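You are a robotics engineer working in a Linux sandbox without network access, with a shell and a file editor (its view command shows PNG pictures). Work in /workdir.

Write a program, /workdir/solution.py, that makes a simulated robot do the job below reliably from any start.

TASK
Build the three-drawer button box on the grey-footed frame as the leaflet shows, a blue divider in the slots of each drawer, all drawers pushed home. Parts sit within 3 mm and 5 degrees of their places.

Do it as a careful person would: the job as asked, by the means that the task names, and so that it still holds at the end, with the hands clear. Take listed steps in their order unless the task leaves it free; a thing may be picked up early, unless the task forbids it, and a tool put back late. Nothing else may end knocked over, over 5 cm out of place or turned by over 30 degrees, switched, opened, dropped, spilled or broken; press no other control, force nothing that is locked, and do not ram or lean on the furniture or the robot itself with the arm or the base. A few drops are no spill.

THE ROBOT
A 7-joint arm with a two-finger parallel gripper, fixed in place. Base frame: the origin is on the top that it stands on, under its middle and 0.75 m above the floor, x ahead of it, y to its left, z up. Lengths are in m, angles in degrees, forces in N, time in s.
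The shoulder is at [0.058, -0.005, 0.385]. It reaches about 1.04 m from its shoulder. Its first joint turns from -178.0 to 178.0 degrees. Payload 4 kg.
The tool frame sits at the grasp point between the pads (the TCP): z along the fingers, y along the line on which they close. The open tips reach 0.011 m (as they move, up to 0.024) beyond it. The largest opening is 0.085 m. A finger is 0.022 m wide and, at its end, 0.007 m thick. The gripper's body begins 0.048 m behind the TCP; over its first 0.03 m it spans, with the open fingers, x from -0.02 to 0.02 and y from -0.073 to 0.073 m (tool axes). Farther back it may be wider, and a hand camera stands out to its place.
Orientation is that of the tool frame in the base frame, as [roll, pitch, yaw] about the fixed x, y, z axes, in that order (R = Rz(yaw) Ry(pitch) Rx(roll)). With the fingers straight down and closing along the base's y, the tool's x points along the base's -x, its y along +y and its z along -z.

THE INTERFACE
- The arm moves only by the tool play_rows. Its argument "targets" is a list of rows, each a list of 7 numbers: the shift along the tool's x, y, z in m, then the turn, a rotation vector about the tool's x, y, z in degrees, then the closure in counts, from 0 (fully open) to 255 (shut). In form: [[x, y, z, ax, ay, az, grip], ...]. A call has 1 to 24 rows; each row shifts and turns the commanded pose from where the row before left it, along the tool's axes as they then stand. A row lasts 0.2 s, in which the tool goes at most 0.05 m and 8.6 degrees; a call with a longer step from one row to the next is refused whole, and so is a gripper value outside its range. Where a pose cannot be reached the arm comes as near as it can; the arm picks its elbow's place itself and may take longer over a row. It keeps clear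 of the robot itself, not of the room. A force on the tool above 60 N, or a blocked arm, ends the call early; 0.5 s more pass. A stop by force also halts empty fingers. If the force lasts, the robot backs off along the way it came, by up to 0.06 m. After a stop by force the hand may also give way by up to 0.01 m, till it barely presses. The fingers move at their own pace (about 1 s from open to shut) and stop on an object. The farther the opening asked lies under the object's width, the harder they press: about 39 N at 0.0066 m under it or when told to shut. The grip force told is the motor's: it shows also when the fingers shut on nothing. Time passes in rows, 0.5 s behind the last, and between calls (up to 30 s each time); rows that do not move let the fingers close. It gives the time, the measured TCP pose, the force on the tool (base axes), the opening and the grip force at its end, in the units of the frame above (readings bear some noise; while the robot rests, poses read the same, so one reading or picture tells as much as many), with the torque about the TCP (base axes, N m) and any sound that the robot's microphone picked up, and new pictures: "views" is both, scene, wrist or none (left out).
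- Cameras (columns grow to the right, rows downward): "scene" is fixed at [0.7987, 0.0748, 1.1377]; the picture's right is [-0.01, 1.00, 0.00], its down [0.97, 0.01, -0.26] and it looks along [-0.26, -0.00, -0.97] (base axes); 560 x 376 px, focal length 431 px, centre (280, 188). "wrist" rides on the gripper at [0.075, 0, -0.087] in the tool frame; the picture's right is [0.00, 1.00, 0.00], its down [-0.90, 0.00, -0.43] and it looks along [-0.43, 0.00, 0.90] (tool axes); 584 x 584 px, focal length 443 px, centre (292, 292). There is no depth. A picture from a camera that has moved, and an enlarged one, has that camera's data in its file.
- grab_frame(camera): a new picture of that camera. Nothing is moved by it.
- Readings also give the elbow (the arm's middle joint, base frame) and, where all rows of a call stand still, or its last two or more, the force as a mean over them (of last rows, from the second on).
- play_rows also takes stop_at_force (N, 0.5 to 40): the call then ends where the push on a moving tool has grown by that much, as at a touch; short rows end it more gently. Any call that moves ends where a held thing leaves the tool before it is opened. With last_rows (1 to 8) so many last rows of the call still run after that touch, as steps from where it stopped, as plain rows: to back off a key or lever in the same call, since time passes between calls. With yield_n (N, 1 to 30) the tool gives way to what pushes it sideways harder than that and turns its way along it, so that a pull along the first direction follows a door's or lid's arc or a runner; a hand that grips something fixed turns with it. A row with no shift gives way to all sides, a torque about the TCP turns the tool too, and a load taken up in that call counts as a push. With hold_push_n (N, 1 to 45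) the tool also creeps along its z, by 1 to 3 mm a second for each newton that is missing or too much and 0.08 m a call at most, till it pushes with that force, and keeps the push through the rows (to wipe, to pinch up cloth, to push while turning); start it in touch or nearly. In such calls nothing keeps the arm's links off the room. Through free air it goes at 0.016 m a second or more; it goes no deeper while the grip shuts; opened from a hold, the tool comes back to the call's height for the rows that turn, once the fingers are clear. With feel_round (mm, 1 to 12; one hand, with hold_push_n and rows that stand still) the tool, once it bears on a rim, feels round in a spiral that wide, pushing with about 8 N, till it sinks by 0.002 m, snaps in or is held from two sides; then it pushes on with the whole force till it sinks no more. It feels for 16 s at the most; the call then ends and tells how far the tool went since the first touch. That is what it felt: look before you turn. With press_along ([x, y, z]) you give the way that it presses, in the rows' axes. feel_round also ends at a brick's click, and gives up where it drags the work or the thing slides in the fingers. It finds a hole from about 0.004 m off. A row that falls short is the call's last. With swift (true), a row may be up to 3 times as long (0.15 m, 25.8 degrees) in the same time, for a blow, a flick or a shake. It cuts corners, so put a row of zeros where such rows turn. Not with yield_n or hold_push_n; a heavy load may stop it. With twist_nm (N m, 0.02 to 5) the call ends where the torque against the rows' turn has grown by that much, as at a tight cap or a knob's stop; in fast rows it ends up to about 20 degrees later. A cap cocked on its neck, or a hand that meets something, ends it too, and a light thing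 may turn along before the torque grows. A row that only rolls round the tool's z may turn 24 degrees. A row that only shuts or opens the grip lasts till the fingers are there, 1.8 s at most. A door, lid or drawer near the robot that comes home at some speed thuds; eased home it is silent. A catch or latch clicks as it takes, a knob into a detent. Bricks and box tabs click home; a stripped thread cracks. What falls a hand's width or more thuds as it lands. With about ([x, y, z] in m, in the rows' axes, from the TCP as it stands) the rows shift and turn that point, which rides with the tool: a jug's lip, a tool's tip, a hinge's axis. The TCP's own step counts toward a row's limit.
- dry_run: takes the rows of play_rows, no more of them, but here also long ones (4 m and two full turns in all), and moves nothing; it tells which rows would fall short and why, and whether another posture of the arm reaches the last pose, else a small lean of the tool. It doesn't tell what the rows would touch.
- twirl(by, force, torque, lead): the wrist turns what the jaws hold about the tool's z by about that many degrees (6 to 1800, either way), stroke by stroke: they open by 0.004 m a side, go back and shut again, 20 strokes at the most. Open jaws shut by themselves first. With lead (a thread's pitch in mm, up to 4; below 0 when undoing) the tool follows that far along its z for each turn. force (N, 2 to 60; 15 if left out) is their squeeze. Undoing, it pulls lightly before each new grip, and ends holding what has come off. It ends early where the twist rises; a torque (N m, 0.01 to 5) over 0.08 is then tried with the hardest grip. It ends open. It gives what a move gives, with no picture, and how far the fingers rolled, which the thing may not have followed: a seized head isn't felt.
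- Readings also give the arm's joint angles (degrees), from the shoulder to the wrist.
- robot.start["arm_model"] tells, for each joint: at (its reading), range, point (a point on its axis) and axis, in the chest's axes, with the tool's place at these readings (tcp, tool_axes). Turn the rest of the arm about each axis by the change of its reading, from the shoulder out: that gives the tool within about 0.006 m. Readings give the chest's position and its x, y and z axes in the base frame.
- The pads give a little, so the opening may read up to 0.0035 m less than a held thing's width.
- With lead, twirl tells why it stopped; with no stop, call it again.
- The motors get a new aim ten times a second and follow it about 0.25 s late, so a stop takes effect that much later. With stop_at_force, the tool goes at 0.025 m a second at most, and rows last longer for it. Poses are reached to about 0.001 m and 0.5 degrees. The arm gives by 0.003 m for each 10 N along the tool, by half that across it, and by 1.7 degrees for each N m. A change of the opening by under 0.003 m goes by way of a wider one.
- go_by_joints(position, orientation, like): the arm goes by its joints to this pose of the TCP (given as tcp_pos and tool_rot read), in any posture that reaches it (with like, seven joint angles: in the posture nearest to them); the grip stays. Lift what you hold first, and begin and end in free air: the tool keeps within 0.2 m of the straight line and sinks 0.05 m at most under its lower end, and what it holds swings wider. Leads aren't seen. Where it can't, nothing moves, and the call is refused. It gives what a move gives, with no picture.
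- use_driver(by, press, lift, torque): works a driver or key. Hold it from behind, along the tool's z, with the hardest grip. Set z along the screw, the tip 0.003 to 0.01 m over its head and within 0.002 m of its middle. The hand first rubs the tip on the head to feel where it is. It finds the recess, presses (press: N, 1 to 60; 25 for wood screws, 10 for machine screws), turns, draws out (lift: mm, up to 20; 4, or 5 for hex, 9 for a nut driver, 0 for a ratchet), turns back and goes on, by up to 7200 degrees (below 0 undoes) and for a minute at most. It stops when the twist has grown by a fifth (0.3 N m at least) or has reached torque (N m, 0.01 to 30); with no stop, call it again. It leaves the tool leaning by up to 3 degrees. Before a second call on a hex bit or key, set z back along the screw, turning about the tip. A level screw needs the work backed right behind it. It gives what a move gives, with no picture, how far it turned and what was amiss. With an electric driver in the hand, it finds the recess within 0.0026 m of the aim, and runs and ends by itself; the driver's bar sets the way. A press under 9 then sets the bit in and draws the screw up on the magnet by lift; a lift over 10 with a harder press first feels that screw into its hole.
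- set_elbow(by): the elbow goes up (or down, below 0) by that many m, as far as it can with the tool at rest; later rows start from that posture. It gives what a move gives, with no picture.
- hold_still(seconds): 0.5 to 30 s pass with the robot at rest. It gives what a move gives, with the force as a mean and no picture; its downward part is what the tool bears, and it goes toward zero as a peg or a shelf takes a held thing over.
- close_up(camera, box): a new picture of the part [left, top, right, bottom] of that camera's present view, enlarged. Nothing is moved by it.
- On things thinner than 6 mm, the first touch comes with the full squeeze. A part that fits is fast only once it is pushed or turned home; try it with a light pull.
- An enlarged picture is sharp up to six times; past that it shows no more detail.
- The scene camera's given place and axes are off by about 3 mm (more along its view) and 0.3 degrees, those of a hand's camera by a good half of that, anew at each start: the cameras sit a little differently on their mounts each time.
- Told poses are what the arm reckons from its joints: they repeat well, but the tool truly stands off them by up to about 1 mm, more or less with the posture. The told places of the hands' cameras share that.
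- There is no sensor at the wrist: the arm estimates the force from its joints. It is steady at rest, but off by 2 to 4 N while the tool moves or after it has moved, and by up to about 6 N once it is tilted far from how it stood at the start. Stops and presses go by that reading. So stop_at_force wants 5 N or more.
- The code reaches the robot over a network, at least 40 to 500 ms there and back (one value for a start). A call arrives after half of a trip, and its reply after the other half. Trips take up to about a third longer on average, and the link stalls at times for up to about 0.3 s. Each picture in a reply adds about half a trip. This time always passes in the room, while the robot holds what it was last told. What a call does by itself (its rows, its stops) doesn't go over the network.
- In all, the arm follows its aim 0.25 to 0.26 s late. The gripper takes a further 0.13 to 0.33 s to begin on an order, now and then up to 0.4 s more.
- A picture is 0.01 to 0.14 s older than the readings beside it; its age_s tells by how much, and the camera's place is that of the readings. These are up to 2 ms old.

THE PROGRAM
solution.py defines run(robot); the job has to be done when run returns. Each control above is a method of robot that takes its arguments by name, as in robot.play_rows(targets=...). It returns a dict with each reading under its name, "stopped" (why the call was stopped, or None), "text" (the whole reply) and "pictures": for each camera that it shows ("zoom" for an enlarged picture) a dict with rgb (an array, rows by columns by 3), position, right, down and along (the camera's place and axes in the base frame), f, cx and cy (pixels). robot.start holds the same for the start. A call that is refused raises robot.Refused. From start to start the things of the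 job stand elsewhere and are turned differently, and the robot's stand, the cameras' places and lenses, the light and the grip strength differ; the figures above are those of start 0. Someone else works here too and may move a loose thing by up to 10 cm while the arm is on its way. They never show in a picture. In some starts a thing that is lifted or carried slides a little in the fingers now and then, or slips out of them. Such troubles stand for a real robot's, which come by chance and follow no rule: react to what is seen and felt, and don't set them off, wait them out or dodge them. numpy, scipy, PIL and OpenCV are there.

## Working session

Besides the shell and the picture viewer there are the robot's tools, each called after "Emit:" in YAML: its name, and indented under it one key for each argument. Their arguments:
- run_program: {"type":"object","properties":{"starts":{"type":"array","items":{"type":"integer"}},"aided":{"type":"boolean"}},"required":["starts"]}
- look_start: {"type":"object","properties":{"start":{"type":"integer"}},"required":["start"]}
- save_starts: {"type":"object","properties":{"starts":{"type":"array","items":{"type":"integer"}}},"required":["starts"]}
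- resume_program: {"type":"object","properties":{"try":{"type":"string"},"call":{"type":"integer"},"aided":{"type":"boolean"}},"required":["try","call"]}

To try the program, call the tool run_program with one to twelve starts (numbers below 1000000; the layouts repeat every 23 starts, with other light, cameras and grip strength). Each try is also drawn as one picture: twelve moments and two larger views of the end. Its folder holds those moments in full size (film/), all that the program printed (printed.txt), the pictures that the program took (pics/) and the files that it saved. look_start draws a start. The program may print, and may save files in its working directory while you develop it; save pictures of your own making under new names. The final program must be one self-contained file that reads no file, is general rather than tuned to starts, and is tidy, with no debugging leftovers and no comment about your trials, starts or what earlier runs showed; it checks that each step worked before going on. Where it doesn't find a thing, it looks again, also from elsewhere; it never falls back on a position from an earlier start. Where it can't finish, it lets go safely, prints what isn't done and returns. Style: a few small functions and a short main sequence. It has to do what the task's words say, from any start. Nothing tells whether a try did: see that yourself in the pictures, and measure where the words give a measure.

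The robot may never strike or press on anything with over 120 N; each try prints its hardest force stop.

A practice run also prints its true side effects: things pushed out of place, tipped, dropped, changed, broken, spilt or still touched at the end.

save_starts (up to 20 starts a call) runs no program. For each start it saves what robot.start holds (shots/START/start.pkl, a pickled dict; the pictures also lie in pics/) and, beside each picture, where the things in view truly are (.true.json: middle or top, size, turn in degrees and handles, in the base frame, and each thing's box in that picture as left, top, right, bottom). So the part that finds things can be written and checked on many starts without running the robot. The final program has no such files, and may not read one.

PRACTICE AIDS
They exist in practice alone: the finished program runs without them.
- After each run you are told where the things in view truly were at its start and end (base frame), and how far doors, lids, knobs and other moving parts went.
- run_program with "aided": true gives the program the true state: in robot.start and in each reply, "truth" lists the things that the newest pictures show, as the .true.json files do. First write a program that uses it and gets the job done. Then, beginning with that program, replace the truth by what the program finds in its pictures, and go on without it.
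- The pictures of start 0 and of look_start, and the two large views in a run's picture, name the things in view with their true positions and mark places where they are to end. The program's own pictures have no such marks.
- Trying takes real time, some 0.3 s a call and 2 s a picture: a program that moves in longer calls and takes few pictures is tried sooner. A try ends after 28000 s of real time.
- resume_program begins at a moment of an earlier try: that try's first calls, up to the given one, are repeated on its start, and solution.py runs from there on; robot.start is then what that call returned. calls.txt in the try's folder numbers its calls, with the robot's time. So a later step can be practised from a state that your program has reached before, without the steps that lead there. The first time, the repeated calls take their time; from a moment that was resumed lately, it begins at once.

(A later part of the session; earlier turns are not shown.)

Emit:
run_program:
  starts: [23,24,25,26,27,28,29,30]

```text
start 23: the program ran to its end; ended at 463 s after 268 calls; force stops 0; side effects: none; picture: runs/035_start23/film.png
truly, at the start (base frame, m): grey-footed drawer frame middle [0.453, 0.131, 0.033], turned -33.0 degrees; white drawer frame middle [0.282, 0.015, 0.029], turned 152.0 degrees; white drawer frame middle [0.251, -0.193, 0.029], turned 133.0 degrees; white top tray middle [0.077, -0.293, 0.013], turned -152.0 degrees; frosted drawer middle [0.649, 0.378, 0.022], turned -132.0 degrees; blue divider middle [0.535, 0.25, 0.025], turned 45.0 degrees; frosted drawer middle [0.565, -0.033, 0.022], turned -59.0 degrees; blue divider middle [0.564, 0.278, 0.025], turned 45.0 degrees; frosted drawer middle [0.709, 0.15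, 0.022], turned 7.0 degrees; blue divider middle [0.592, 0.306, 0.025], turned 45.0 degrees; leaflet middle [0.29, 0.372, 0.133], turned 57.0 degrees
truly, at the end (base frame, m): grey-footed drawer frame middle [0.453, 0.133, 0.033], turned -33.0 degrees; white drawer frame middle [0.453, 0.131, 0.137], turned -33.0 degrees; white drawer frame middle [0.452, 0.131, 0.087], turned -33.0 degrees; white top tray middle [0.453, 0.132, 0.171], turned 147.0 degrees; frosted drawer middle [0.447, 0.123, 0.134], turned -33.0 degrees; blue divider middle [0.452, 0.131, 0.034], turned -33.0 degrees; blue divider middle [0.451, 0.131, 0.084], turned -33.0 degrees; frosted drawer middle [0.446, 0.123, 0.084], turned -33.0 degrees; blue divider middle [0.452, 0.131, 0.134], turned -33.0 degrees; leaflet middle [0.29, 0.372, 0.133], turned 57.0 degrees
aw -33.24 tilt 0.24,-0.37
[ 417.2 c239]    v54 refresh drawer share 0.89 n 406 d [ 0.5 -0.1 -0.5] [0.01, 0.02, 0.01] [452.6 130.  111. ] yaw -33.19 tilt -0.02,-0.32
[ 417.2 c239]    in_place error divider 0.6 [-0.4  0.4 -0.1] [ 0.   0.  -0.1]
[ 417.2 c239] attempt 8 tray
[ 417.2 c239] fetch tray [  81.1 -283.8    0. ] yaw -151.85 tilt -0.00,0.00 at [ 0.  58.5 32. ] down [ 0. -0. -1.] roll 0 w 3 dip 0 cost 1.6 joints [ 15.7  24.8   8.9 105.6  -4.5  50.2  52.2]
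[ 425.6 c243]    v55 sight tray share 0.93 n 296 d [ 8.3  6.8 -0.5] [0.09, -0.12, -0.15] [  77.1 -293.8   -0.5] yaw -152.00 tilt 0.12,0.09
[ 425.6 c243]    fetch error tray 11.0 [ 8.3  6.8 -0.5] [ 0.1 -0.1 -0.2]
[ 429.8 c245]    ease 29 left [0.2 0.1 0.2] [-0.1 -0.   0.3] F [-0.4, -0.2, 1.0]
[ 432.1 c247]    v56 fetch tray share 0.99 n 121 d [-0.  -0.1  0. ] [0.18, -0.0, 0.15] [  77.2 -293.5   -0.3] yaw -151.75 tilt 0.02,-0.08
[ 432.1 c247]    v56 fetch tray share 1.00 n 120 d [-0.1 -0.   0.2] [-0.16, -0.16, 0.02] [  77.1 -293.6   -0.7] yaw -151.78 tilt 0.18,0.08
[ 433.6 c248] insert tray pull 0 misses 0 w 2.7 joints [-82.3  46.8   0.7 125.9  -3.4   7.2 114.5]
[ 444.2 c254]    v57 in_hand tray share 0.96 n 120 d [ 0.  -0.1  0. ] [-0.26, 0.0, -0.01]  
[ 444.2 c254]    v57 sight frame share 0.89 n 132 d [-0.9  0.3  0.1] [-0.02, 0.21, -0.0] [452.1 131.7 107.5] yaw -33.14 tilt -0.20,-0.26
[ 448.0 c257]    v58 in_hand tray share 0.98 n 120 d [-0.  0. -0.] [0.13, -0.0, 0.02]  
[ 448.0 c257]    v58 refresh frame share 0.61 n 70 d [ 0.  -0.5  0.1] [-0.0, -0.07, 0.31] [451.8 131.3 107.6] yaw -32.83 tilt -0.13,-0.26
[ 453.6 c261]    ease 15 left [ 0.   0.3 -0.6] [-0.1 -0.  -0. ] F [0.3, 0.3, 1.1]
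[ 454.3 c262]    v59 in_hand tray share 1.00 n 120 d [-0.  0.  0.] [0.09, 0.0, -0.0]  
[ 454.3 c262]    insert error tray 0.5 [-0.2  0.2 -0.1] [-0.2  0.  -0. ]
[ 454.3 c262] let_go [452.4 131.6 157.4] yaw 146.82 tilt 0.18,0.03 joints [ 19.9  27.3   9.7 118.8  -8.   34.6 -37.8] ideal [ 13.5  27.6   0.  118.    0.   34.5 -46.6]
[ 459.6 c266]    v60 sight tray share 0.84 n 319 d [ 0.2 -0.   0.1] [0.19, -0.01, -0.12] [452.3 131.7 157.5] yaw 146.70 tilt 0.19,0.22
[ 459.6 c266]    v60 free tray share 0.85 surplus 119 mid [452.4 131.8 170.5] up [0.0, 0.01, 1.0]
[ 459.6 c266]    v60 fallen tray share 0.85 surplus 119 blue 0.00 mid [452.4 131.8 170.5] low 156.7 up [0.0, 0.01, 1.0]
[ 459.6 c266]    in_place error tray 0.4 [0.  0.1 0. ] [ 0.  -0.  -0.2]
[ 459.6 c266] recover put_back True w 18.1
[ 462.8 c268] END real 581 done 9

start 24: the program ran to its end; ended at 474 s after 264 calls; force stops 0; side effects: none; picture: runs/035_start24/film.png
truly, at the start (base frame, m): grey-footed drawer frame middle [0.436, 0.053, 0.033], turned 73.0 degrees; white drawer frame middle [0.24, 0.14, 0.029], turned -22.0 degrees; white drawer frame middle [0.398, -0.147, 0.029], turned 79.0 degrees; white top tray middle [0.208, -0.122, 0.013], turned 109.0 degrees; frosted drawer middle [0.607, 0.013, 0.022], turned 175.0 degrees; blue divider middle [0.705, 0.048, 0.025], turned 0.0 degrees; frosted drawer middle [0.632, -0.165, 0.022], turned 81.0 degrees; blue divider middle [0.745, 0.048, 0.025], turned 0.0 degrees; frosted drawer middle [0.909, -0.061, 0.022], turned 72.0 degrees; blue divider middle [0.785, 0.048, 0.025], turned 0.0 degrees
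truly, at the end (base frame, m): grey-footed drawer frame middle [0.435, 0.054, 0.033], turned 72.0 degrees; white drawer frame middle [0.436, 0.054, 0.137], turned 72.0 degrees; white drawer frame middle [0.436, 0.054, 0.087], turned 72.0 degrees; white top tray middle [0.437, 0.053, 0.171], turned 72.0 degrees; frosted drawer middle [0.446, 0.051, 0.084], turned 72.0 degrees; blue divider middle [0.437, 0.053, 0.034], turned -108.0 degrees; frosted drawer middle [0.446, 0.05, 0.034], turned 72.0 degrees; blue divider middle [0.437, 0.054, 0.084], turned -108.0 degrees; frosted drawer middle [0.446, 0.051, 0.134], turned 72.0 degrees; blue divider middle [0.437, 0.054, 0.134], turned -108.0 degrees; leaflet middle [0.595, 0.314, 0.133], turned 6.0 degrees
.85
[ 432.8 c238]    v56 free divider share 0.98 surplus 60 mid [434.6  49.  123.2] up [0.03, -0.02, 1.0]
[ 432.8 c238]    v56 fallen divider share 0.98 surplus 60 blue 0.92 mid [434.6  49.  123.2] low 103.0 up [0.03, -0.02, 1.0]
[ 432.8 c238]    v56 refresh drawer share 0.67 n 190 d [-0.1  0.1 -0.1] [-0.03, 0.03, 0.18] [437.6  54.1 111.2] yaw 72.42 tilt 0.20,-0.07
[ 432.8 c238]    in_place error divider 0.6 [-0.3  0.4 -0.1] [-0.   0.  -0.2]
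[ 432.8 c238] attempt 8 tray
[ 432.8 c238] fetch tray [ 206.8 -122.6   -1.3] yaw -71.05 tilt -0.02,-0.28 at [ 3.6 58.5 34. ] down [-0.1  0.2 -1. ] roll 0 w 3 dip 0 cost 3.5 joints [ 29.7  28.8  13.9 104.4  -8.8  47.6 -29.4]
[ 440.1 c241]    v57 sight tray share 0.89 n 282 d [-0.   0.9  0.6] [0.25, 0.18, 0.07] [ 207.7 -122.3   -0.8] yaw -70.99 tilt -0.20,-0.04
[ 440.1 c241]    fetch error tray 1.3 [-0.   0.9  0.6] [0.2 0.2 0.1]
[ 444.5 c243]    ease 30 left [-0.4  0.2 -0.3] [-0.2  0.  -0. ] F [-0.1, 1.5, 1.6]
[ 446.6 c245]    v58 fetch tray share 0.86 n 155 d [0.  0.1 0. ] [0.49, -0.0, -0.26] [ 208.2 -121.9   -1.6] yaw -70.93 tilt -0.30,0.74
[ 446.6 c245]    v58 fetch tray share 0.92 n 155 d [ 0.2 -0.  -0.2] [-0.16, -0.06, 0.09] [ 208.2 -122.1   -1.3] yaw -70.98 tilt -0.36,0.56
[ 448.1 c246] insert tray pull 0 misses 0 w 3.0 joints [-36.   48.1   3.9 135.4 -50.2  14.6  18.5]
[ 455.1 c250]    v59 in_hand tray share 0.88 n 154 d [0.  0.2 0. ] [0.42, 0.0, -0.08]  
[ 455.1 c250]    v59 sight frame share 0.89 n 192 d [ 0.1  0.1 -0.6] [0.05, 0.19, -0.08] [436.5  54.  106.7] yaw 72.23 tilt 0.06,-0.02
[ 458.9 c253]    v60 in_hand tray share 0.86 n 154 d [-0.  -0.1  0. ] [-0.08, 0.0, -0.01]  
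[ 458.9 c253]    v60 refresh frame share 0.67 n 87 d [ 0.2 -0.3  0. ] [-0.02, 0.02, 0.15] [436.8  54.  106.7] yaw 72.39 tilt 0.04,-0.04
[ 464.6 c257]    ease 14 left [-0.8 -0.1 -1.5] [ 0.1  0.1 -0.1] F [-1.0, 2.4, 4.9]
[ 465.4 c258]    v61 in_hand tray share 0.87 n 139 d [-0.2  0.1  0.7] [-0.05, -0.33, 0.02] SLID 
[ 465.4 c258]    insert error tray 1.4 [-1.   0.6 -0. ] [-0.1  0.4 -0.1]
[ 465.4 c258] let_go [437.3  54.7 156.7] yaw -107.84 tilt -0.50,-0.10 joints [ 10.9  33.6  24.8 111.4 -42.4  44.8 -65.3] ideal [  -5.6   32.4    0.   110.4    0.    34.8 -102.3]
[ 471.2 c262]    v62 sight tray share 0.93 n 253 d [ 1.5 -0.   0.5] [0.03, -0.53, 0.12] [436.9  53.3 157.2] yaw -107.72 tilt 0.03,-0.07
[ 471.2 c262]    in_place error tray 0.9 [0.4 0.6 0.4] [-0.  -0.1  0. ]
[ 471.2 c262] recover put_back True w 18.1
[ 473.9 c264] END real 645 done 9

start 25: the program ran to its end; ended at 525 s after 263 calls; force stops 0; side effects: none; picture: runs/035_start25/film.png
truly, at the start (base frame, m): grey-footed drawer frame middle [0.519, -0.045, 0.033], turned -134.0 degrees; white drawer frame middle [0.302, 0.006, 0.029], turned -41.0 degrees; white drawer frame middle [0.378, -0.176, 0.029], turned -67.0 degrees; white top tray middle [0.217, -0.307, 0.013], turned -157.0 degrees; frosted drawer middle [0.467, 0.221, 0.022], turned 143.0 degrees; blue divider middle [0.571, 0.285, 0.025], turned 45.0 degrees; frosted drawer middle [0.636, 0.06, 0.022], turned 49.0 degrees; blue divider middle [0.599, 0.313, 0.025], turned 45.0 degrees; frosted drawer middle [0.751, 0.202, 0.022], turned 61.0 degrees; blue divider middle [0.627, 0.342, 0.025], turned 45.0 degrees
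truly, at the end (base frame, m): grey-footed drawer frame middle [0.521, -0.047, 0.033], turned -133.0 degrees; white drawer frame middle [0.52, -0.046, 0.137], turned -133.0 degrees; white drawer frame middle [0.52, -0.046, 0.087], turned -133.0 degrees; white top tray middle [0.52, -0.046, 0.171], turned 47.0 degrees; frosted drawer middle [0.512, -0.038, 0.034], turned -133.0 degrees; blue divider middle [0.519, -0.044, 0.034], turned -133.0 degrees; frosted drawer middle [0.513, -0.038, 0.084], turned -133.0 degrees; blue divider middle [0.52, -0.044, 0.084], turned 47.0 degrees; frosted drawer middle [0.513, -0.038, 0.134], turned -133.0 degrees; blue divider middle [0.52, -0.045, 0.134], turned -133.0 degrees
4 sight divider share 0.98 n 120 d [-1.2 -1.2 -3.5] [0.04, -0.02, 0.01] [520.5 -42.4 111.2] yaw -133.10 tilt 0.36,-0.16
[ 466.3 c232]    v54 refresh drawer share 0.87 n 237 d [ 0.3  0.2 -0.2] [-0.03, 0.03, 0.06] [520.4 -44.1 111.6] yaw -133.04 tilt 0.07,-0.14
[ 466.3 c232]    in_place error divider 0.5 [ 0.1  0.4 -0.1] [-0.  0. -0.]
[ 466.3 c232] attempt 8 tray
[ 466.3 c232] fetch tray [ 215.3 -308.    -0.2] yaw 23.48 tilt -0.05,-0.11 at [  0.  -58.5  32. ] down [-0. -0. -1.] roll 0 w 3 dip 0 cost 1.6 joints [  7.2  20.8  27.  114.2 -12.3  48.  -16.5]
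[ 473.2 c234]    elbow [-39.8, 31.6, 11.0, 128.0, -15.4, 21.8, -57.4]
[ 477.7 c237]    v55 sight tray share 0.95 n 306 d [2.  0.4 0. ] [0.07, 0.01, -0.44] [ 217.  -306.8   -0.2] yaw 23.04 tilt -0.06,-0.04
[ 477.7 c237]    fetch error tray 2.6 [2.  0.4 0. ] [ 0.1  0.  -0.4]
[ 482.9 c239]    ease 40 left [-0.3  0.1  0. ] [0.  0.1 0.1] F [0.0, -1.0, -0.6]
[ 485.4 c241]    v56 fetch tray share 0.89 n 129 d [-0. -0.  0.] [-0.33, -0.0, -0.02] [ 216.8 -306.9    0.1] yaw 23.12 tilt -0.06,0.33
[ 485.4 c241]    v56 fetch tray share 0.94 n 129 d [-0.   0.   0.2] [0.04, -0.07, -0.01] [ 216.9 -306.8   -0.1] yaw 23.13 tilt 0.02,0.29
[ 487.3 c242] insert tray pull 0 misses 0 w 2.9 joints [-55.5  48.8  11.4 115.7 -28.6  18.  -66.4]
[ 500.6 c247]    elbow [-21.1, 34.2, -24.0, 98.5, 16.8, 51.5, 37.0]
[ 502.9 c249]    v57 in_hand tray share 0.87 n 127 d [0.  0.1 0. ] [0.0, -0.0, -0.06]  
[ 502.9 c249]    v57 sight frame share 0.93 n 117 d [ 0.4  0.6 -0.3] [0.02, 0.06, 0.01] [520.1 -45.8 107.4] yaw -133.09 tilt 0.06,-0.08
[ 507.4 c252]    v58 in_hand tray share 0.94 n 127 d [0. 0. 0.] [0.18, -0.0, 0.03]  
[ 507.4 c252]    v58 refresh frame share 0.72 n 71 d [-0.1 -0.1 -0. ] [-0.0, -0.0, 0.05] [520.1 -45.6 107.4] yaw -133.05 tilt 0.06,-0.08
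[ 514.0 c256]    ease 14 left [ 0.3  0.4 -0.9] [-0.  -0.  -0.1] F [0.1, 0.4, 2.3]
[ 515.0 c257]    v59 in_hand tray share 0.91 n 124 d [-0.  -0.1 -0. ] [-0.32, -0.0, 0.01]  
[ 515.0 c257]    insert error tray 0.8 [0.5 0.1 0.2] [ 0.3  0.  -0.1]
[ 515.0 c257] let_go [519.9 -46.3 157.6] yaw -133.14 tilt 0.02,0.23 joints [-16.6  33.9 -22.3 108.8  18.7  41.   30.3] ideal [ -0.3  31.7   0.  109.1   0.   39.3  47.1]
[ 521.5 c261]    v60 sight tray share 0.94 n 320 d [-0.2 -0.4 -0. ] [-0.09, 0.08, -0.09] [519.8 -45.9 157.6] yaw -133.23 tilt -0.07,0.14
[ 521.5 c261]    in_place error tray 0.7 [ 0.4 -0.3  0.2] [ 0.   0.  -0.1]
[ 521.5 c261] recover put_back True w 18.0
[ 524.8 c263] END real 684 done 9

start 26: the program ran to its end; ended at 615 s after 332 calls; force stops 0; side effects: none; picture: runs/035_start26/film.png
truly, at the start (base frame, m): grey-footed drawer frame middle [0.428, 0.248, 0.033], turned 158.0 degrees; white drawer frame middle [0.298, 0.115, 0.029], turned 35.0 degrees; white drawer frame middle [0.484, 0.016, 0.029], turned 16.0 degrees; white top tray middle [0.29, -0.166, 0.013], turned 97.0 degrees; frosted drawer middle [0.565, 0.429, 0.022], turned 55.0 degrees; blue divider middle [0.677, 0.462, 0.025], turned 45.0 degrees; frosted drawer middle [0.702, 0.293, 0.022], turned -145.0 degrees; blue divider middle [0.705, 0.49, 0.025], turned 45.0 degrees; frosted drawer middle [0.629, 0.143, 0.022], turned 58.0 degrees; blue divider middle [0.733, 0.518, 0.025], turned 45.0 degrees; leaflet middle [0.404, 0.594, 0.133], turned 39.0 degrees
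truly, at the end (base frame, m): grey-footed drawer frame middle [0.424, 0.238, 0.033], turned 157.0 degrees; white drawer frame middle [0.425, 0.24, 0.137], turned 157.0 degrees; white drawer frame middle [0.425, 0.24, 0.087], turned 157.0 degrees; white top tray middle [0.425, 0.24, 0.171], turned 157.0 degrees; frosted drawer middle [0.429, 0.249, 0.134], turned 157.0 degrees; blue divider middle [0.425, 0.241, 0.034], turned 157.0 degrees; frosted drawer middle [0.429, 0.249, 0.034], turned 157.0 degrees; blue divider middle [0.425, 0.242, 0.084], turned -23.0 degrees; blue divider middle [0.425, 0.24, 0.134], turned -23.0 degrees; leaflet middle [0.404, 0.594, 0.133], turned 39.0 degrees
1.1] [-0.3 -0.1 -0. ]
[ 562.6 c301] let_go [425.7 240.2 115.9] yaw -22.50 tilt -0.05,-0.43 joints [ 32.8  35.9   0.  106.5  -0.7  37.8  35.4] ideal [ 33.3  36.3   0.  105.7   0.   38.2  34.2]
[ 568.2 c305]    v68 sight divider share 0.98 n 121 d [-0.1 -0.7 -1.7] [-0.01, 0.03, -0.08] [425.4 239.5 114.2] yaw -22.57 tilt -0.08,-0.43
[ 568.2 c305]    v68 refresh drawer share 0.77 n 387 d [-0.1  0.1  0. ] [-0.02, 0.0, -0.32] [425.7 240.2 111.9] yaw 157.18 tilt 0.17,0.11
[ 568.2 c305]    in_place error divider 0.6 [-0.2 -0.3 -0.1] [-0.  -0.1  0.3]
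[ 568.2 c305] attempt 8 tray
[ 568.2 c305] fetch tray [ 291.3 -165.9   -0.8] yaw 98.37 tilt -0.06,-0.00 at [  0.  -58.5  32. ] down [ 0. -0. -1.] roll 0 w 3 dip 0 cost 1.7 joints [ 38.2  26.8  -0.4 107.7  -0.1  46.2  29. ]
[ 577.0 c308]    elbow [-6.7, 20.0, 35.2, 132.1, -21.1, 33.1, -23.3]
[ 579.7 c310]    v69 sight tray share 0.94 n 303 d [-0.4  1.5  0.4] [0.18, -0.05, -1.58] [ 289.9 -166.5   -0.4] yaw 96.79 tilt -0.00,0.18
[ 579.7 c310]    fetch error tray 3.9 [-0.4  1.5  0.4] [ 0.2 -0.1 -1.6]
[ 584.4 c312]    ease 42 left [-0.1  0.5  0.4] [-0.1 -0.3 -0.2] F [1.2, -0.5, 0.9]
[ 586.7 c314]    v70 fetch tray share 0.94 n 123 d [0. 0. 0.] [0.75, 0.0, -0.02] [ 290.4 -165.7   -1.7] yaw 96.63 tilt 0.30,-0.85
[ 586.7 c314]    v70 fetch tray share 0.98 n 122 d [ 0.2 -0.1 -0.2] [-0.76, 0.18, 0.03] [ 290.1 -166.1   -0.7] yaw 96.59 tilt 0.11,-0.09
[ 588.3 c315] insert tray pull 0 misses 0 w 2.8 joints [-24.9  46.5   5.9 129.4 -46.8   6.1  -7.8]
[ 595.5 c318]    v71 in_hand tray share 0.95 n 122 d [0.  0.1 0. ] [0.18, 0.0, -0.02]  
[ 595.5 c318]    v71 sight frame share 0.76 n 139 d [ 0.2  0.2 -0. ] [0.07, 0.03, -0.09] [424.4 239.5 107.7] yaw 157.45 tilt 0.17,0.22
[ 599.5 c321]    v72 in_hand tray share 0.95 n 122 d [-0. -0. -0.] [-0.06, -0.0, 0.01]  
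[ 605.4 c325]    ease 13 left [-0.5 -0.3 -1. ] [-0.1  0.  -0. ] F [0.2, 0.8, -1.0]
[ 606.3 c326]    v73 in_hand tray share 0.91 n 122 d [0. 0. 0.] [0.0, 0.0, -0.0]  
[ 606.3 c326]    insert error tray 0.6 [-0.3 -0.5 -0.1] [-0.1 -0.  -0. ]
[ 606.3 c326] let_go [425.  239.9 157.5] yaw 157.41 tilt 0.21,0.09 joints [ 48.3  38.8  17.8  95.9 -15.   47.9 -46.7] ideal [ 37.5  38.7   0.   94.5   0.   47.1 -60.1]
[ 611.9 c330]    v74 sight tray share 0.86 n 316 d [-0.  -0.   0.3] [0.22, 0.05, 0.02] [425.1 240.  157.8] yaw 157.43 tilt 0.16,0.31
[ 611.9 c330]    in_place error tray 0.6 [-0.3 -0.5  0.2] [ 0.  0. -0.]
[ 611.9 c330] recover put_back True w 17.9
[ 614.7 c332] END real 803 done 9

start 27: the program ran to its end; ended at 965 s after 285 calls; force stops 0; side effects: none; picture: runs/035_start27/film.png
truly, at the start (base frame, m): grey-footed drawer frame middle [0.392, 0.12, 0.033], turned -108.0 degrees; white drawer frame middle [0.268, -0.062, 0.029], turned 17.0 degrees; white drawer frame middle [0.437, -0.124, 0.029], turned 44.0 degrees; white top tray middle [0.146, -0.268, 0.013], turned -76.0 degrees; frosted drawer middle [0.493, 0.265, 0.022], turned 50.0 degrees; blue divider middle [0.606, 0.32, 0.025], turned 45.0 degrees; frosted drawer middle [0.653, 0.133, 0.022], turned 52.0 degrees; blue divider middle [0.634, 0.349, 0.025], turned 45.0 degrees; frosted drawer middle [0.789, 0.265, 0.022], turned 100.0 degrees; blue divider middle [0.663, 0.377, 0.025], turned 45.0 degrees; leaflet middle [0.293, 0.393, 0.133], turned 48.0 degrees
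truly, at the end (base frame, m): grey-footed drawer frame middle [0.394, 0.119, 0.033], turned -108.0 degrees; white drawer frame middle [0.268, -0.062, 0.029], turned 17.0 degrees; white drawer frame middle [0.437, -0.124, 0.029], turned 44.0 degrees; white top tray middle [0.146, -0.268, 0.013], turned -76.0 degrees; frosted drawer middle [0.493, 0.265, 0.022], turned 50.0 degrees; blue divider middle [0.577, 0.295, 0.002], turned 131.0 degrees; frosted drawer middle [0.382, 0.122, 0.034], turned -108.0 degrees; blue divider middle [0.382, 0.119, 0.038], turned -19.0 degrees; frosted drawer middle [0.789, 0.265, 0.022], turned 100.0 degrees; blue divider middle [0.663, 0.377, 0.025], turned 45.0 degrees; leaflet middle [0.293, 0.393, 0.133], turned 48.0 degrees
1.00 n 132 d [ 6.6  7.9 -1.9] [0.09, -0.11, -0.34] [663.9 376.2   4.1] yaw -135.05 tilt 0.11,0.09
[ 858.3 c263]    fetch error divider 10.7 [ 6.6  7.9 -1.9] [ 0.1 -0.1 -0.3]
Step 2: the divider lies otherwise than it seemed
[ 858.3 c263] recover put_back False w 18.0
[ 860.0 c264] attempt 1 divider
[ 860.0 c264] fetch divider [670.3 378.4   5.5] yaw -135.00 tilt -11.40,18.52 at [ 0.  39.  55.3] down [ 0.   0.3 -1. ] roll 0 w 3 dip 0 cost 14.0 joints [36.7 64.4 -2.2 54.6 19.3 60.3 88.4]
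[ 877.5 c270]    v48 sight divider share 0.88 n 57 d [  8.2 -20.5 -13.9] [-1.74, 2.81, 8.07] [657.  386.  -15.6] yaw -126.28 tilt -11.39,18.51
[ 877.5 c270]    v48 free divider share 0.42 surplus -10 mid [669.1 372.9  14.5] up [0.02, 0.58, 0.81]
[ 877.5 c270]    v48 fallen divider share 0.69 surplus 47 blue 0.57 mid [674.6 368.4  37.2] low 18.1 up [0.0, -0.0, 1.0]
[ 877.5 c270]    fetch error divider 38.9 [ 1.5 13.9  9.2] [-19.3 -11.6   1.9]
Step 2: the divider lies otherwise than it seemed
[ 877.5 c270] recover put_back False w 18.0
[ 879.3 c271] attempt 1 divider
[ 879.3 c271] fetch divider [674.6 368.4  18.2] yaw -135.01 tilt 0.23,-0.09 at [-0.  -3.6 55. ] down [ 0.2 -0.2 -1. ] roll 0 w 3 dip 0 cost 8.2 joints [ 27.5  76.4   4.6  24.6 -19.   72.  -65.7]
[ 894.7 c277]    v49 sight divider share 0.99 n 97 d [  1.8 -13.1 -14.8] [0.02, -0.02, 0.11] [664.  376.4   3.4] yaw -134.91 tilt 0.24,-0.07
[ 894.7 c277]    fetch error divider 19.9 [  1.8 -13.1 -14.8] [ 0.  -0.   0.1]
Step 2: the divider lies otherwise than it seemed
[ 894.7 c277] recover put_back False w 18.0
[ 896.4 c278] attempt 1 divider
No divider can be taken as things lie
[ 896.4 c278] drag [577.6 293.2   3.7] up [-1.  0.  0.] along -44
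Step 2: the divider is out of reach
[ 896.4 c278] recover put_back False w 18.0
[ 927.5 c279] attempt 1 divider
[ 927.5 c279] survey {'divider': 1}
[ 931.7 c283]    v51 identify divider share 0.47 surplus -7 blue 0.35 n 124 [574.1 331.    6. ] yaw -134.96 tilt 0.01,0.00
[ 931.7 c283]    v51 free divider share 0.94 surplus 84 mid [581.6 286.1 -11.4] up [-0.99, 0.1, -0.13]
[ 931.7 c283]    v51 fallen divider share 0.94 surplus 84 blue 0.97 mid [581.6 286.1 -11.4] low -20.9 up [-0.99, -0.1, 0.13]
No divider can be taken as things lie
[ 931.7 c283] drag [581.6 286.1 -11.4] up [-1.  -0.1  0.1] along -46
Step 2: the divider is out of reach
[ 931.7 c283] recover put_back True w 18.0
Not done: divider, frame, drawer, divider, frame, drawer, divider, tray
[ 964.7 c285] END real 9113 done 1

start 28: the program ran to its end; ended at 506 s after 274 calls; force stops 0; side effects: none; picture: runs/035_start28/film.png
truly, at the start (base frame, m): grey-footed drawer frame middle [0.36, 0.121, 0.033], turned 37.0 degrees; white drawer frame middle [0.221, -0.052, 0.029], turned 43.0 degrees; white drawer frame middle [0.373, -0.113, 0.029], turned 137.0 degrees; white top tray middle [0.266, -0.25, 0.013], turned 126.0 degrees; frosted drawer middle [0.512, 0.248, 0.022], turned -98.0 degrees; blue divider middle [0.606, 0.32, 0.025], turned 45.0 degrees; frosted drawer middle [0.548, -0.028, 0.022], turned -33.0 degrees; blue divider middle [0.634, 0.349, 0.025], turned 45.0 degrees; frosted drawer middle [0.814, 0.335, 0.022], turned 135.0 degrees; blue divider middle [0.662, 0.377, 0.025], turned 45.0 degrees; leaflet middle [0.311, 0.396, 0.133], turned 36.0 degrees
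truly, at the end (base frame, m): grey-footed drawer frame middle [0.359, 0.123, 0.033], turned 37.0 degrees; white drawer frame middle [0.36, 0.121, 0.137], turned 37.0 degrees; white drawer frame middle [0.36, 0.121, 0.087], turned 37.0 degrees; white top tray middle [0.36, 0.121, 0.171], turned -143.0 degrees; frosted drawer middle [0.365, 0.113, 0.084], turned 37.0 degrees; blue divider middle [0.361, 0.121, 0.034], turned -143.0 degrees; frosted drawer middle [0.367, 0.113, 0.034], turned 37.0 degrees; blue divider middle [0.36, 0.121, 0.084], turned -143.0 degrees; frosted drawer middle [0.366, 0.113, 0.134], turned 37.0 degrees; blue divider middle [0.36, 0.121, 0.134], turned -143.0 degrees; leaflet middle [0.311, 0.396, 0.133], turned 36.0 degrees
 0.02,0.35 joints [  7.8  32.1  -1.5 123.4 -22.3  33.7 -42.6] ideal [  9.8  32.2   0.  122.8   0.   32.  -62.8]
[ 462.3 c248]    v57 sight divider share 0.98 n 163 d [-0.2 -1.  -1.1] [-0.04, -0.27, 0.07] [359.6 120.9 114.1] yaw -143.04 tilt 0.29,0.31
[ 462.3 c248]    v57 refresh drawer share 0.87 n 228 d [0.6 0.5 0.1] [0.01, 0.05, -0.02] [359.6 120.7 110.8] yaw 36.84 tilt -0.22,0.07
[ 462.3 c248]    in_place error divider 0.5 [ 0.1 -0.5 -0.1] [ 0.  -0.1 -0. ]
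[ 462.3 c248] attempt 8 tray
[ 462.3 c248] fetch tray [ 258.5 -244.1   -0.9] yaw -54.40 tilt 0.07,-0.45 at [  0.  -58.5  32. ] down [-0. -0. -1.] roll 0 w 3 dip 0 cost 1.7 joints [ 16.4  24.6   2.2  96.4 -15.9  65.9 -59.6]
[ 471.1 c252]    v58 sight tray share 0.94 n 313 d [7.5 2.3 0.4] [0.34, 0.12, -0.02] [ 264.7 -248.9   -0.5] yaw -54.42 tilt -0.05,-0.11
[ 471.1 c252]    fetch error tray 8.0 [7.5 2.3 0.4] [ 0.3  0.1 -0. ]
[ 475.8 c254]    ease 41 left [-1.  -0.8  0.1] [-0.  -0.   0.1] F [3.0, -0.4, -0.2]
[ 478.1 c256]    v59 fetch tray share 0.94 n 132 d [-0.   0.1 -0. ] [0.95, -0.0, 0.02] [ 266.3 -248.2    0.7] yaw -54.32 tilt -0.05,0.85
[ 478.1 c256]    v59 fetch tray share 1.00 n 133 d [-0.2 -0.   0.4] [-0.14, -0.15, 0.08] [ 266.1 -248.1    0.2] yaw -54.39 tilt -0.20,0.71
[ 479.8 c257] insert tray pull 0 misses 0 w 2.7 joints [-59.9  46.3   1.4 130.3 -13.7   3.5  20.1]
[ 486.9 c260]    v60 in_hand tray share 0.98 n 133 d [-0.  0.  0.] [-0.17, -0.0, 0.04]  
[ 486.9 c260]    v60 sight frame share 0.86 n 141 d [-0.3  0.7 -0. ] [0.07, 0.07, 0.03] [358.2 121.  107. ] yaw 36.91 tilt -0.23,0.09
[ 490.8 c263]    v61 in_hand tray share 0.97 n 133 d [ 0. -0.  0.] [0.02, -0.0, -0.01]  
[ 490.8 c263]    v61 refresh frame share 0.67 n 73 d [ 0.5 -0.3 -0. ] [-0.02, -0.03, 0.07] [358.8 121.  107. ] yaw 36.98 tilt -0.20,0.08
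[ 496.6 c267]    ease 15 left [-0.2  0.1 -1.4] [-0.2 -0.  -0.4] F [-0.4, -0.3, 2.2]
[ 497.3 c268]    v62 in_hand tray share 0.93 n 133 d [0.  0.1 0. ] [0.06, -0.0, -0.02]  
[ 497.3 c268]    insert error tray 1.6 [ 0.6 -0.1  0.6] [ 0.2 -0.  -0.4]
[ 497.3 c268] let_go [359.  121.3 157.6] yaw 36.49 tilt -0.20,0.32 joints [ -0.4  26.2 -17.1 123.2  14.7  32.3   9.1] ideal [ 13.6  25.1   0.  123.1   0.   31.7  23. ]
[ 502.7 c272]    v63 sight tray share 0.90 n 318 d [-0.3 -0.6 -0.5] [0.09, -0.14, 0.07] [359.2 120.6 157. ] yaw 36.55 tilt -0.06,0.41
[ 502.7 c272]    in_place error tray 1.3 [ 0.3 -0.7  0. ] [ 0.  -0.1 -0.3]
[ 502.7 c272] recover put_back True w 18.0
[ 505.5 c274] END real 673 done 9

start 29: the program ran to its end; ended at 458 s after 254 calls; force stops 0; side effects: none; picture: runs/035_start29/film.png
truly, at the start (base frame, m): grey-footed drawer frame middle [0.386, 0.148, 0.033], turned 132.0 degrees; white drawer frame middle [0.268, 0.005, 0.029], turned 48.0 degrees; white drawer frame middle [0.401, -0.147, 0.029], turned 118.0 degrees; white top tray middle [0.21, -0.254, 0.013], turned 65.0 degrees; frosted drawer middle [0.542, 0.224, 0.022], turned 118.0 degrees; blue divider middle [0.606, 0.32, 0.025], turned 45.0 degrees; frosted drawer middle [0.523, -0.034, 0.022], turned -152.0 degrees; blue divider middle [0.634, 0.349, 0.025], turned 45.0 degrees; frosted drawer middle [0.773, 0.25, 0.022], turned 169.0 degrees; blue divider middle [0.662, 0.377, 0.025], turned 45.0 degrees
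truly, at the end (base frame, m): grey-footed drawer frame middle [0.384, 0.146, 0.033], turned 132.0 degrees; white drawer frame middle [0.385, 0.147, 0.137], turned 132.0 degrees; white drawer frame middle [0.385, 0.147, 0.087], turned 132.0 degrees; white top tray middle [0.384, 0.147, 0.171], turned 132.0 degrees; frosted drawer middle [0.393, 0.154, 0.034], turned 132.0 degrees; blue divider middle [0.386, 0.148, 0.034], turned -48.0 degrees; frosted drawer middle [0.393, 0.153, 0.084], turned 132.0 degrees; blue divider middle [0.386, 0.147, 0.084], turned -48.0 degrees; frosted drawer middle [0.392, 0.153, 0.134], turned 132.0 degrees; blue divider middle [0.385, 0.147, 0.134], turned -48.0 degrees; leaflet middle [0.288, 0.431, 0.133], turned 44.0 degrees
r share 0.99 n 165 d [-0.4 -0.8 -0.7] [-0.05, -0.11, 0.14] [384.9 146.9 114.5] yaw -48.42 tilt 0.04,0.32
[ 411.1 c226]    v54 refresh drawer share 0.94 n 256 d [-0.   0.2 -0.1] [-0.02, 0.02, -0.07] [385.3 147.1 111.3] yaw 131.65 tilt 0.16,0.00
[ 411.1 c226]    in_place error divider 0.7 [-0.  -0.7 -0.1] [ 0.  -0.  -0.2]
[ 411.1 c226] attempt 8 tray
[ 411.1 c226] fetch tray [ 207.3 -255.    -2.4] yaw 65.12 tilt 0.06,0.13 at [  0.  -58.5  32. ] down [-0.  0. -1.] roll 0 w 3 dip 0 cost 1.8 joints [ 37.4  22.5  -4.2 100.    1.7  72.7  -0.6]
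[ 420.7 c231]    v55 sight tray share 0.75 n 306 d [ 1.4 -0.4 -0.8] [0.26, -0.23, -0.09] [ 208.2 -253.9   -3.2] yaw 65.03 tilt 0.29,0.39
[ 420.7 c231]    v55 free tray share 0.79 surplus 93 mid [ 207.9 -253.9    8.8] up [0.01, 0.01, 1.0]
[ 420.7 c231]    v55 fallen tray share 0.97 surplus 152 blue 0.00 mid [ 209.4 -254.3   12.6] low -0.7 up [0.0, 0.0, 1.0]
[ 420.7 c231]    fetch error tray 3.1 [ 1.5 -1.7  2. ] [ 0. -0. -0.]
[ 425.6 c233]    ease 42 left [ 0.3 -0.   0.1] [-0.4 -0.1  0. ] F [0.2, 0.5, -1.1]
[ 427.8 c235]    v56 fetch tray share 0.87 n 138 d [-0.  -0.1 -0. ] [1.38, 0.0, 0.02] [ 208.2 -253.7    1.4] yaw 64.98 tilt 0.10,1.78
[ 427.8 c235]    v56 fetch tray share 0.98 n 138 d [-0.5 -0.1  0.3] [-0.29, -0.18, 0.11] [ 208.  -254.2    0.8] yaw 64.87 tilt -0.08,1.49
[ 429.4 c236] insert tray pull 0 misses 0 w 2.8 joints [-58.7  47.1  -6.  125.7  29.4   8.9  90.5]
[ 436.3 c238]    elbow [7.2, 23.5, -22.0, 117.3, 12.4, 40.5, 94.7]
[ 438.4 c240]    v57 in_hand tray share 0.97 n 138 d [ 0.  0. -0.] [0.06, 0.0, -0.03]  
[ 438.4 c240]    v57 sight frame share 0.91 n 138 d [ 0.   0.6 -0.2] [0.02, 0.11, 0.02] [384.2 146.6 107.3] yaw 131.78 tilt 0.14,-0.01
[ 442.4 c243]    v58 in_hand tray share 0.98 n 137 d [ 0. -0. -0.] [0.03, 0.0, -0.0]  
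[ 448.3 c247]    ease 14 left [ 0.   0.1 -0.8] [-0.1  0.  -0.3] F [0.2, 2.0, 1.8]
[ 449.1 c248]    v59 in_hand tray share 0.89 n 138 d [-0.   0.3 -0. ] [0.28, 0.0, -0.07]  
[ 449.1 c248]    insert error tray 0.9 [ 0.2 -0.   0.2] [ 0.4  0.  -0.2]
[ 449.1 c248] let_go [384.2 146.6 157.5] yaw 131.57 tilt 0.12,0.36 joints [ 13.5  32.2 -17.9 111.   14.7  38.1  91.4] ideal [ 26.9  31.    0.  110.8   0.   37.3 104.7]
[ 454.7 c252]    v60 sight tray share 0.89 n 314 d [-0.2  0.1  0.4] [-0.01, -0.01, 0.05] [384.2 146.4 158. ] yaw 131.62 tilt 0.13,0.35
[ 454.7 c252]    in_place error tray 0.6 [0.  0.1 0.5] [ 0.  -0.  -0.2]
[ 454.7 c252] recover put_back True w 18.0
[ 457.5 c254] END real 582 done 9

start 30: the program ran to its end; ended at 583 s after 298 calls; force stops 0; side effects: none; picture: runs/035_start30/film.png
truly, at the start (base frame, m): grey-footed drawer frame middle [0.439, 0.035, 0.033], turned -118.0 degrees; white drawer frame middle [0.282, 0.152, 0.029], turned -84.0 degrees; white drawer frame middle [0.306, -0.125, 0.029], turned 128.0 degrees; white top tray middle [0.109, -0.225, 0.013], turned 85.0 degrees; frosted drawer middle [0.4, 0.283, 0.022], turned 54.0 degrees; blue divider middle [0.535, 0.391, 0.025], turned 45.0 degrees; frosted drawer middle [0.629, 0.177, 0.022], turned 82.0 degrees; blue divider middle [0.563, 0.419, 0.025], turned 45.0 degrees; frosted drawer middle [0.757, 0.387, 0.022], turned -27.0 degrees; blue divider middle [0.592, 0.448, 0.025], turned 45.0 degrees
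truly, at the end (base frame, m): grey-footed drawer frame middle [0.439, 0.035, 0.033], turned -119.0 degrees; white drawer frame middle [0.438, 0.036, 0.087], turned -119.0 degrees; white drawer frame middle [0.438, 0.036, 0.137], turned -119.0 degrees; white top tray middle [0.438, 0.036, 0.171], turned -119.0 degrees; frosted drawer middle [0.43, 0.041, 0.134], turned -119.0 degrees
117.4   0.   30.2 -34.9]
[ 534.7 c271]    v67 sight divider share 1.00 n 127 d [-0.2 -0.  -1. ] [-0.03, 0.13, -0.2] [438.6  36.6 114.1] yaw -119.05 tilt -0.16,0.31
[ 534.7 c271]    v67 refresh drawer share 0.85 n 222 d [-0.   0.1  0.1] [0.0, 0.0, 0.02] [438.1  36.8 111.5] yaw -118.72 tilt -0.09,0.01
[ 534.7 c271]    in_place error divider 0.5 [ 0.1  0.4 -0.2] [-0.   0.1 -0.2]
[ 534.7 c271] attempt 8 tray
[ 534.7 c271] fetch tray [ 106.7 -224.7   -2.3] yaw 84.49 tilt -0.12,0.29 at [ -3.6 -58.5  34. ] down [ 0.   0.3 -1. ] roll 0 w 3 dip 0 cost 2.8 joints [ 10.1  10.7  18.9 127.1  -5.3  42.9 -16. ]
[ 541.0 c273]    elbow [-70.5, 43.7, 17.2, 124.8, -28.2, 30.9, 15.5]
[ 543.2 c275]    v68 sight tray share 0.93 n 276 d [ 0.2 -2.   1.7] [-0.09, -0.03, 0.08] [ 108.7 -224.7   -0.6] yaw 84.57 tilt -0.09,0.20
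[ 543.2 c275]    fetch error tray 2.7 [ 0.2 -2.   1.7] [-0.1 -0.   0.1]
[ 548.4 c277]    ease 42 left [-0.5  0.8 -0.5] [-0.1  0.3 -0.2] F [-1.4, -0.3, -0.6]
[ 550.8 c279]    v69 fetch tray share 0.91 n 122 d [-0. -0. -0.] [0.19, 0.0, 0.12] [ 109.5 -224.3   -0.7] yaw 84.19 tilt 0.01,0.04
[ 550.8 c279]    v69 fetch tray share 0.97 n 126 d [-0.3  0.1  0. ] [0.22, -0.1, -0.06] [ 109.6 -224.    -0.8] yaw 84.20 tilt 0.11,-0.18
[ 552.5 c280] insert tray pull 0 misses 0 w 2.7 joints [-66.   48.2   9.  129.  -36.3  21.4  13.1]
[ 562.6 c284]    v70 in_hand tray share 0.96 n 126 d [-0.   0.1  0. ] [0.15, 0.0, -0.04]  
[ 562.6 c284]    v70 sight frame share 0.97 n 181 d [ 0.2  0.  -0.2] [-0.06, -0.06, -0.13] [438.3  35.7 107.2] yaw -118.83 tilt -0.02,-0.07
[ 566.9 c287]    v71 in_hand tray share 0.94 n 126 d [ 0.   0.1 -0. ] [-0.01, 0.0, -0.07]  
[ 566.9 c287]    v71 refresh frame share 0.64 n 88 d [ 0.4 -0.6  0.1] [-0.04, 0.03, -0.28] [437.5  35.6 107.3] yaw -119.11 tilt -0.05,-0.10
[ 573.3 c291]    ease 14 left [-0.2  0.4 -1.1] [-0.1  0.2  0.1] F [-0.2, 0.9, 3.4]
[ 574.2 c292]    v72 in_hand tray share 0.93 n 109 d [-0. -0. -0.] [0.04, 0.0, -0.01]  
[ 574.2 c292]    insert error tray 0.7 [ 0.3  0.3 -0.1] [-0.1 -0.2  0. ]
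[ 574.2 c292] let_go [438.4  35.2 157.2] yaw -118.78 tilt 0.21,-0.19 joints [ 10.   31.5 -14.8 114.3  22.9  49.6  20.6] ideal [ 21.5  30.7   0.  114.    0.   46.9  39.8]
[ 580.2 c296]    v73 sight tray share 0.93 n 245 d [-0.3 -0.4  0.2] [0.21, 0.21, -0.27] [438.2  35.7 157.4] yaw -119.05 tilt -0.01,0.02
[ 580.2 c296]    in_place error tray 0.5 [ 0.  -0.1  0.1] [ 0.   0.  -0.2]
[ 580.2 c296] recover put_back True w 18.0
[ 583.2 c298] END real 730 done 9
```

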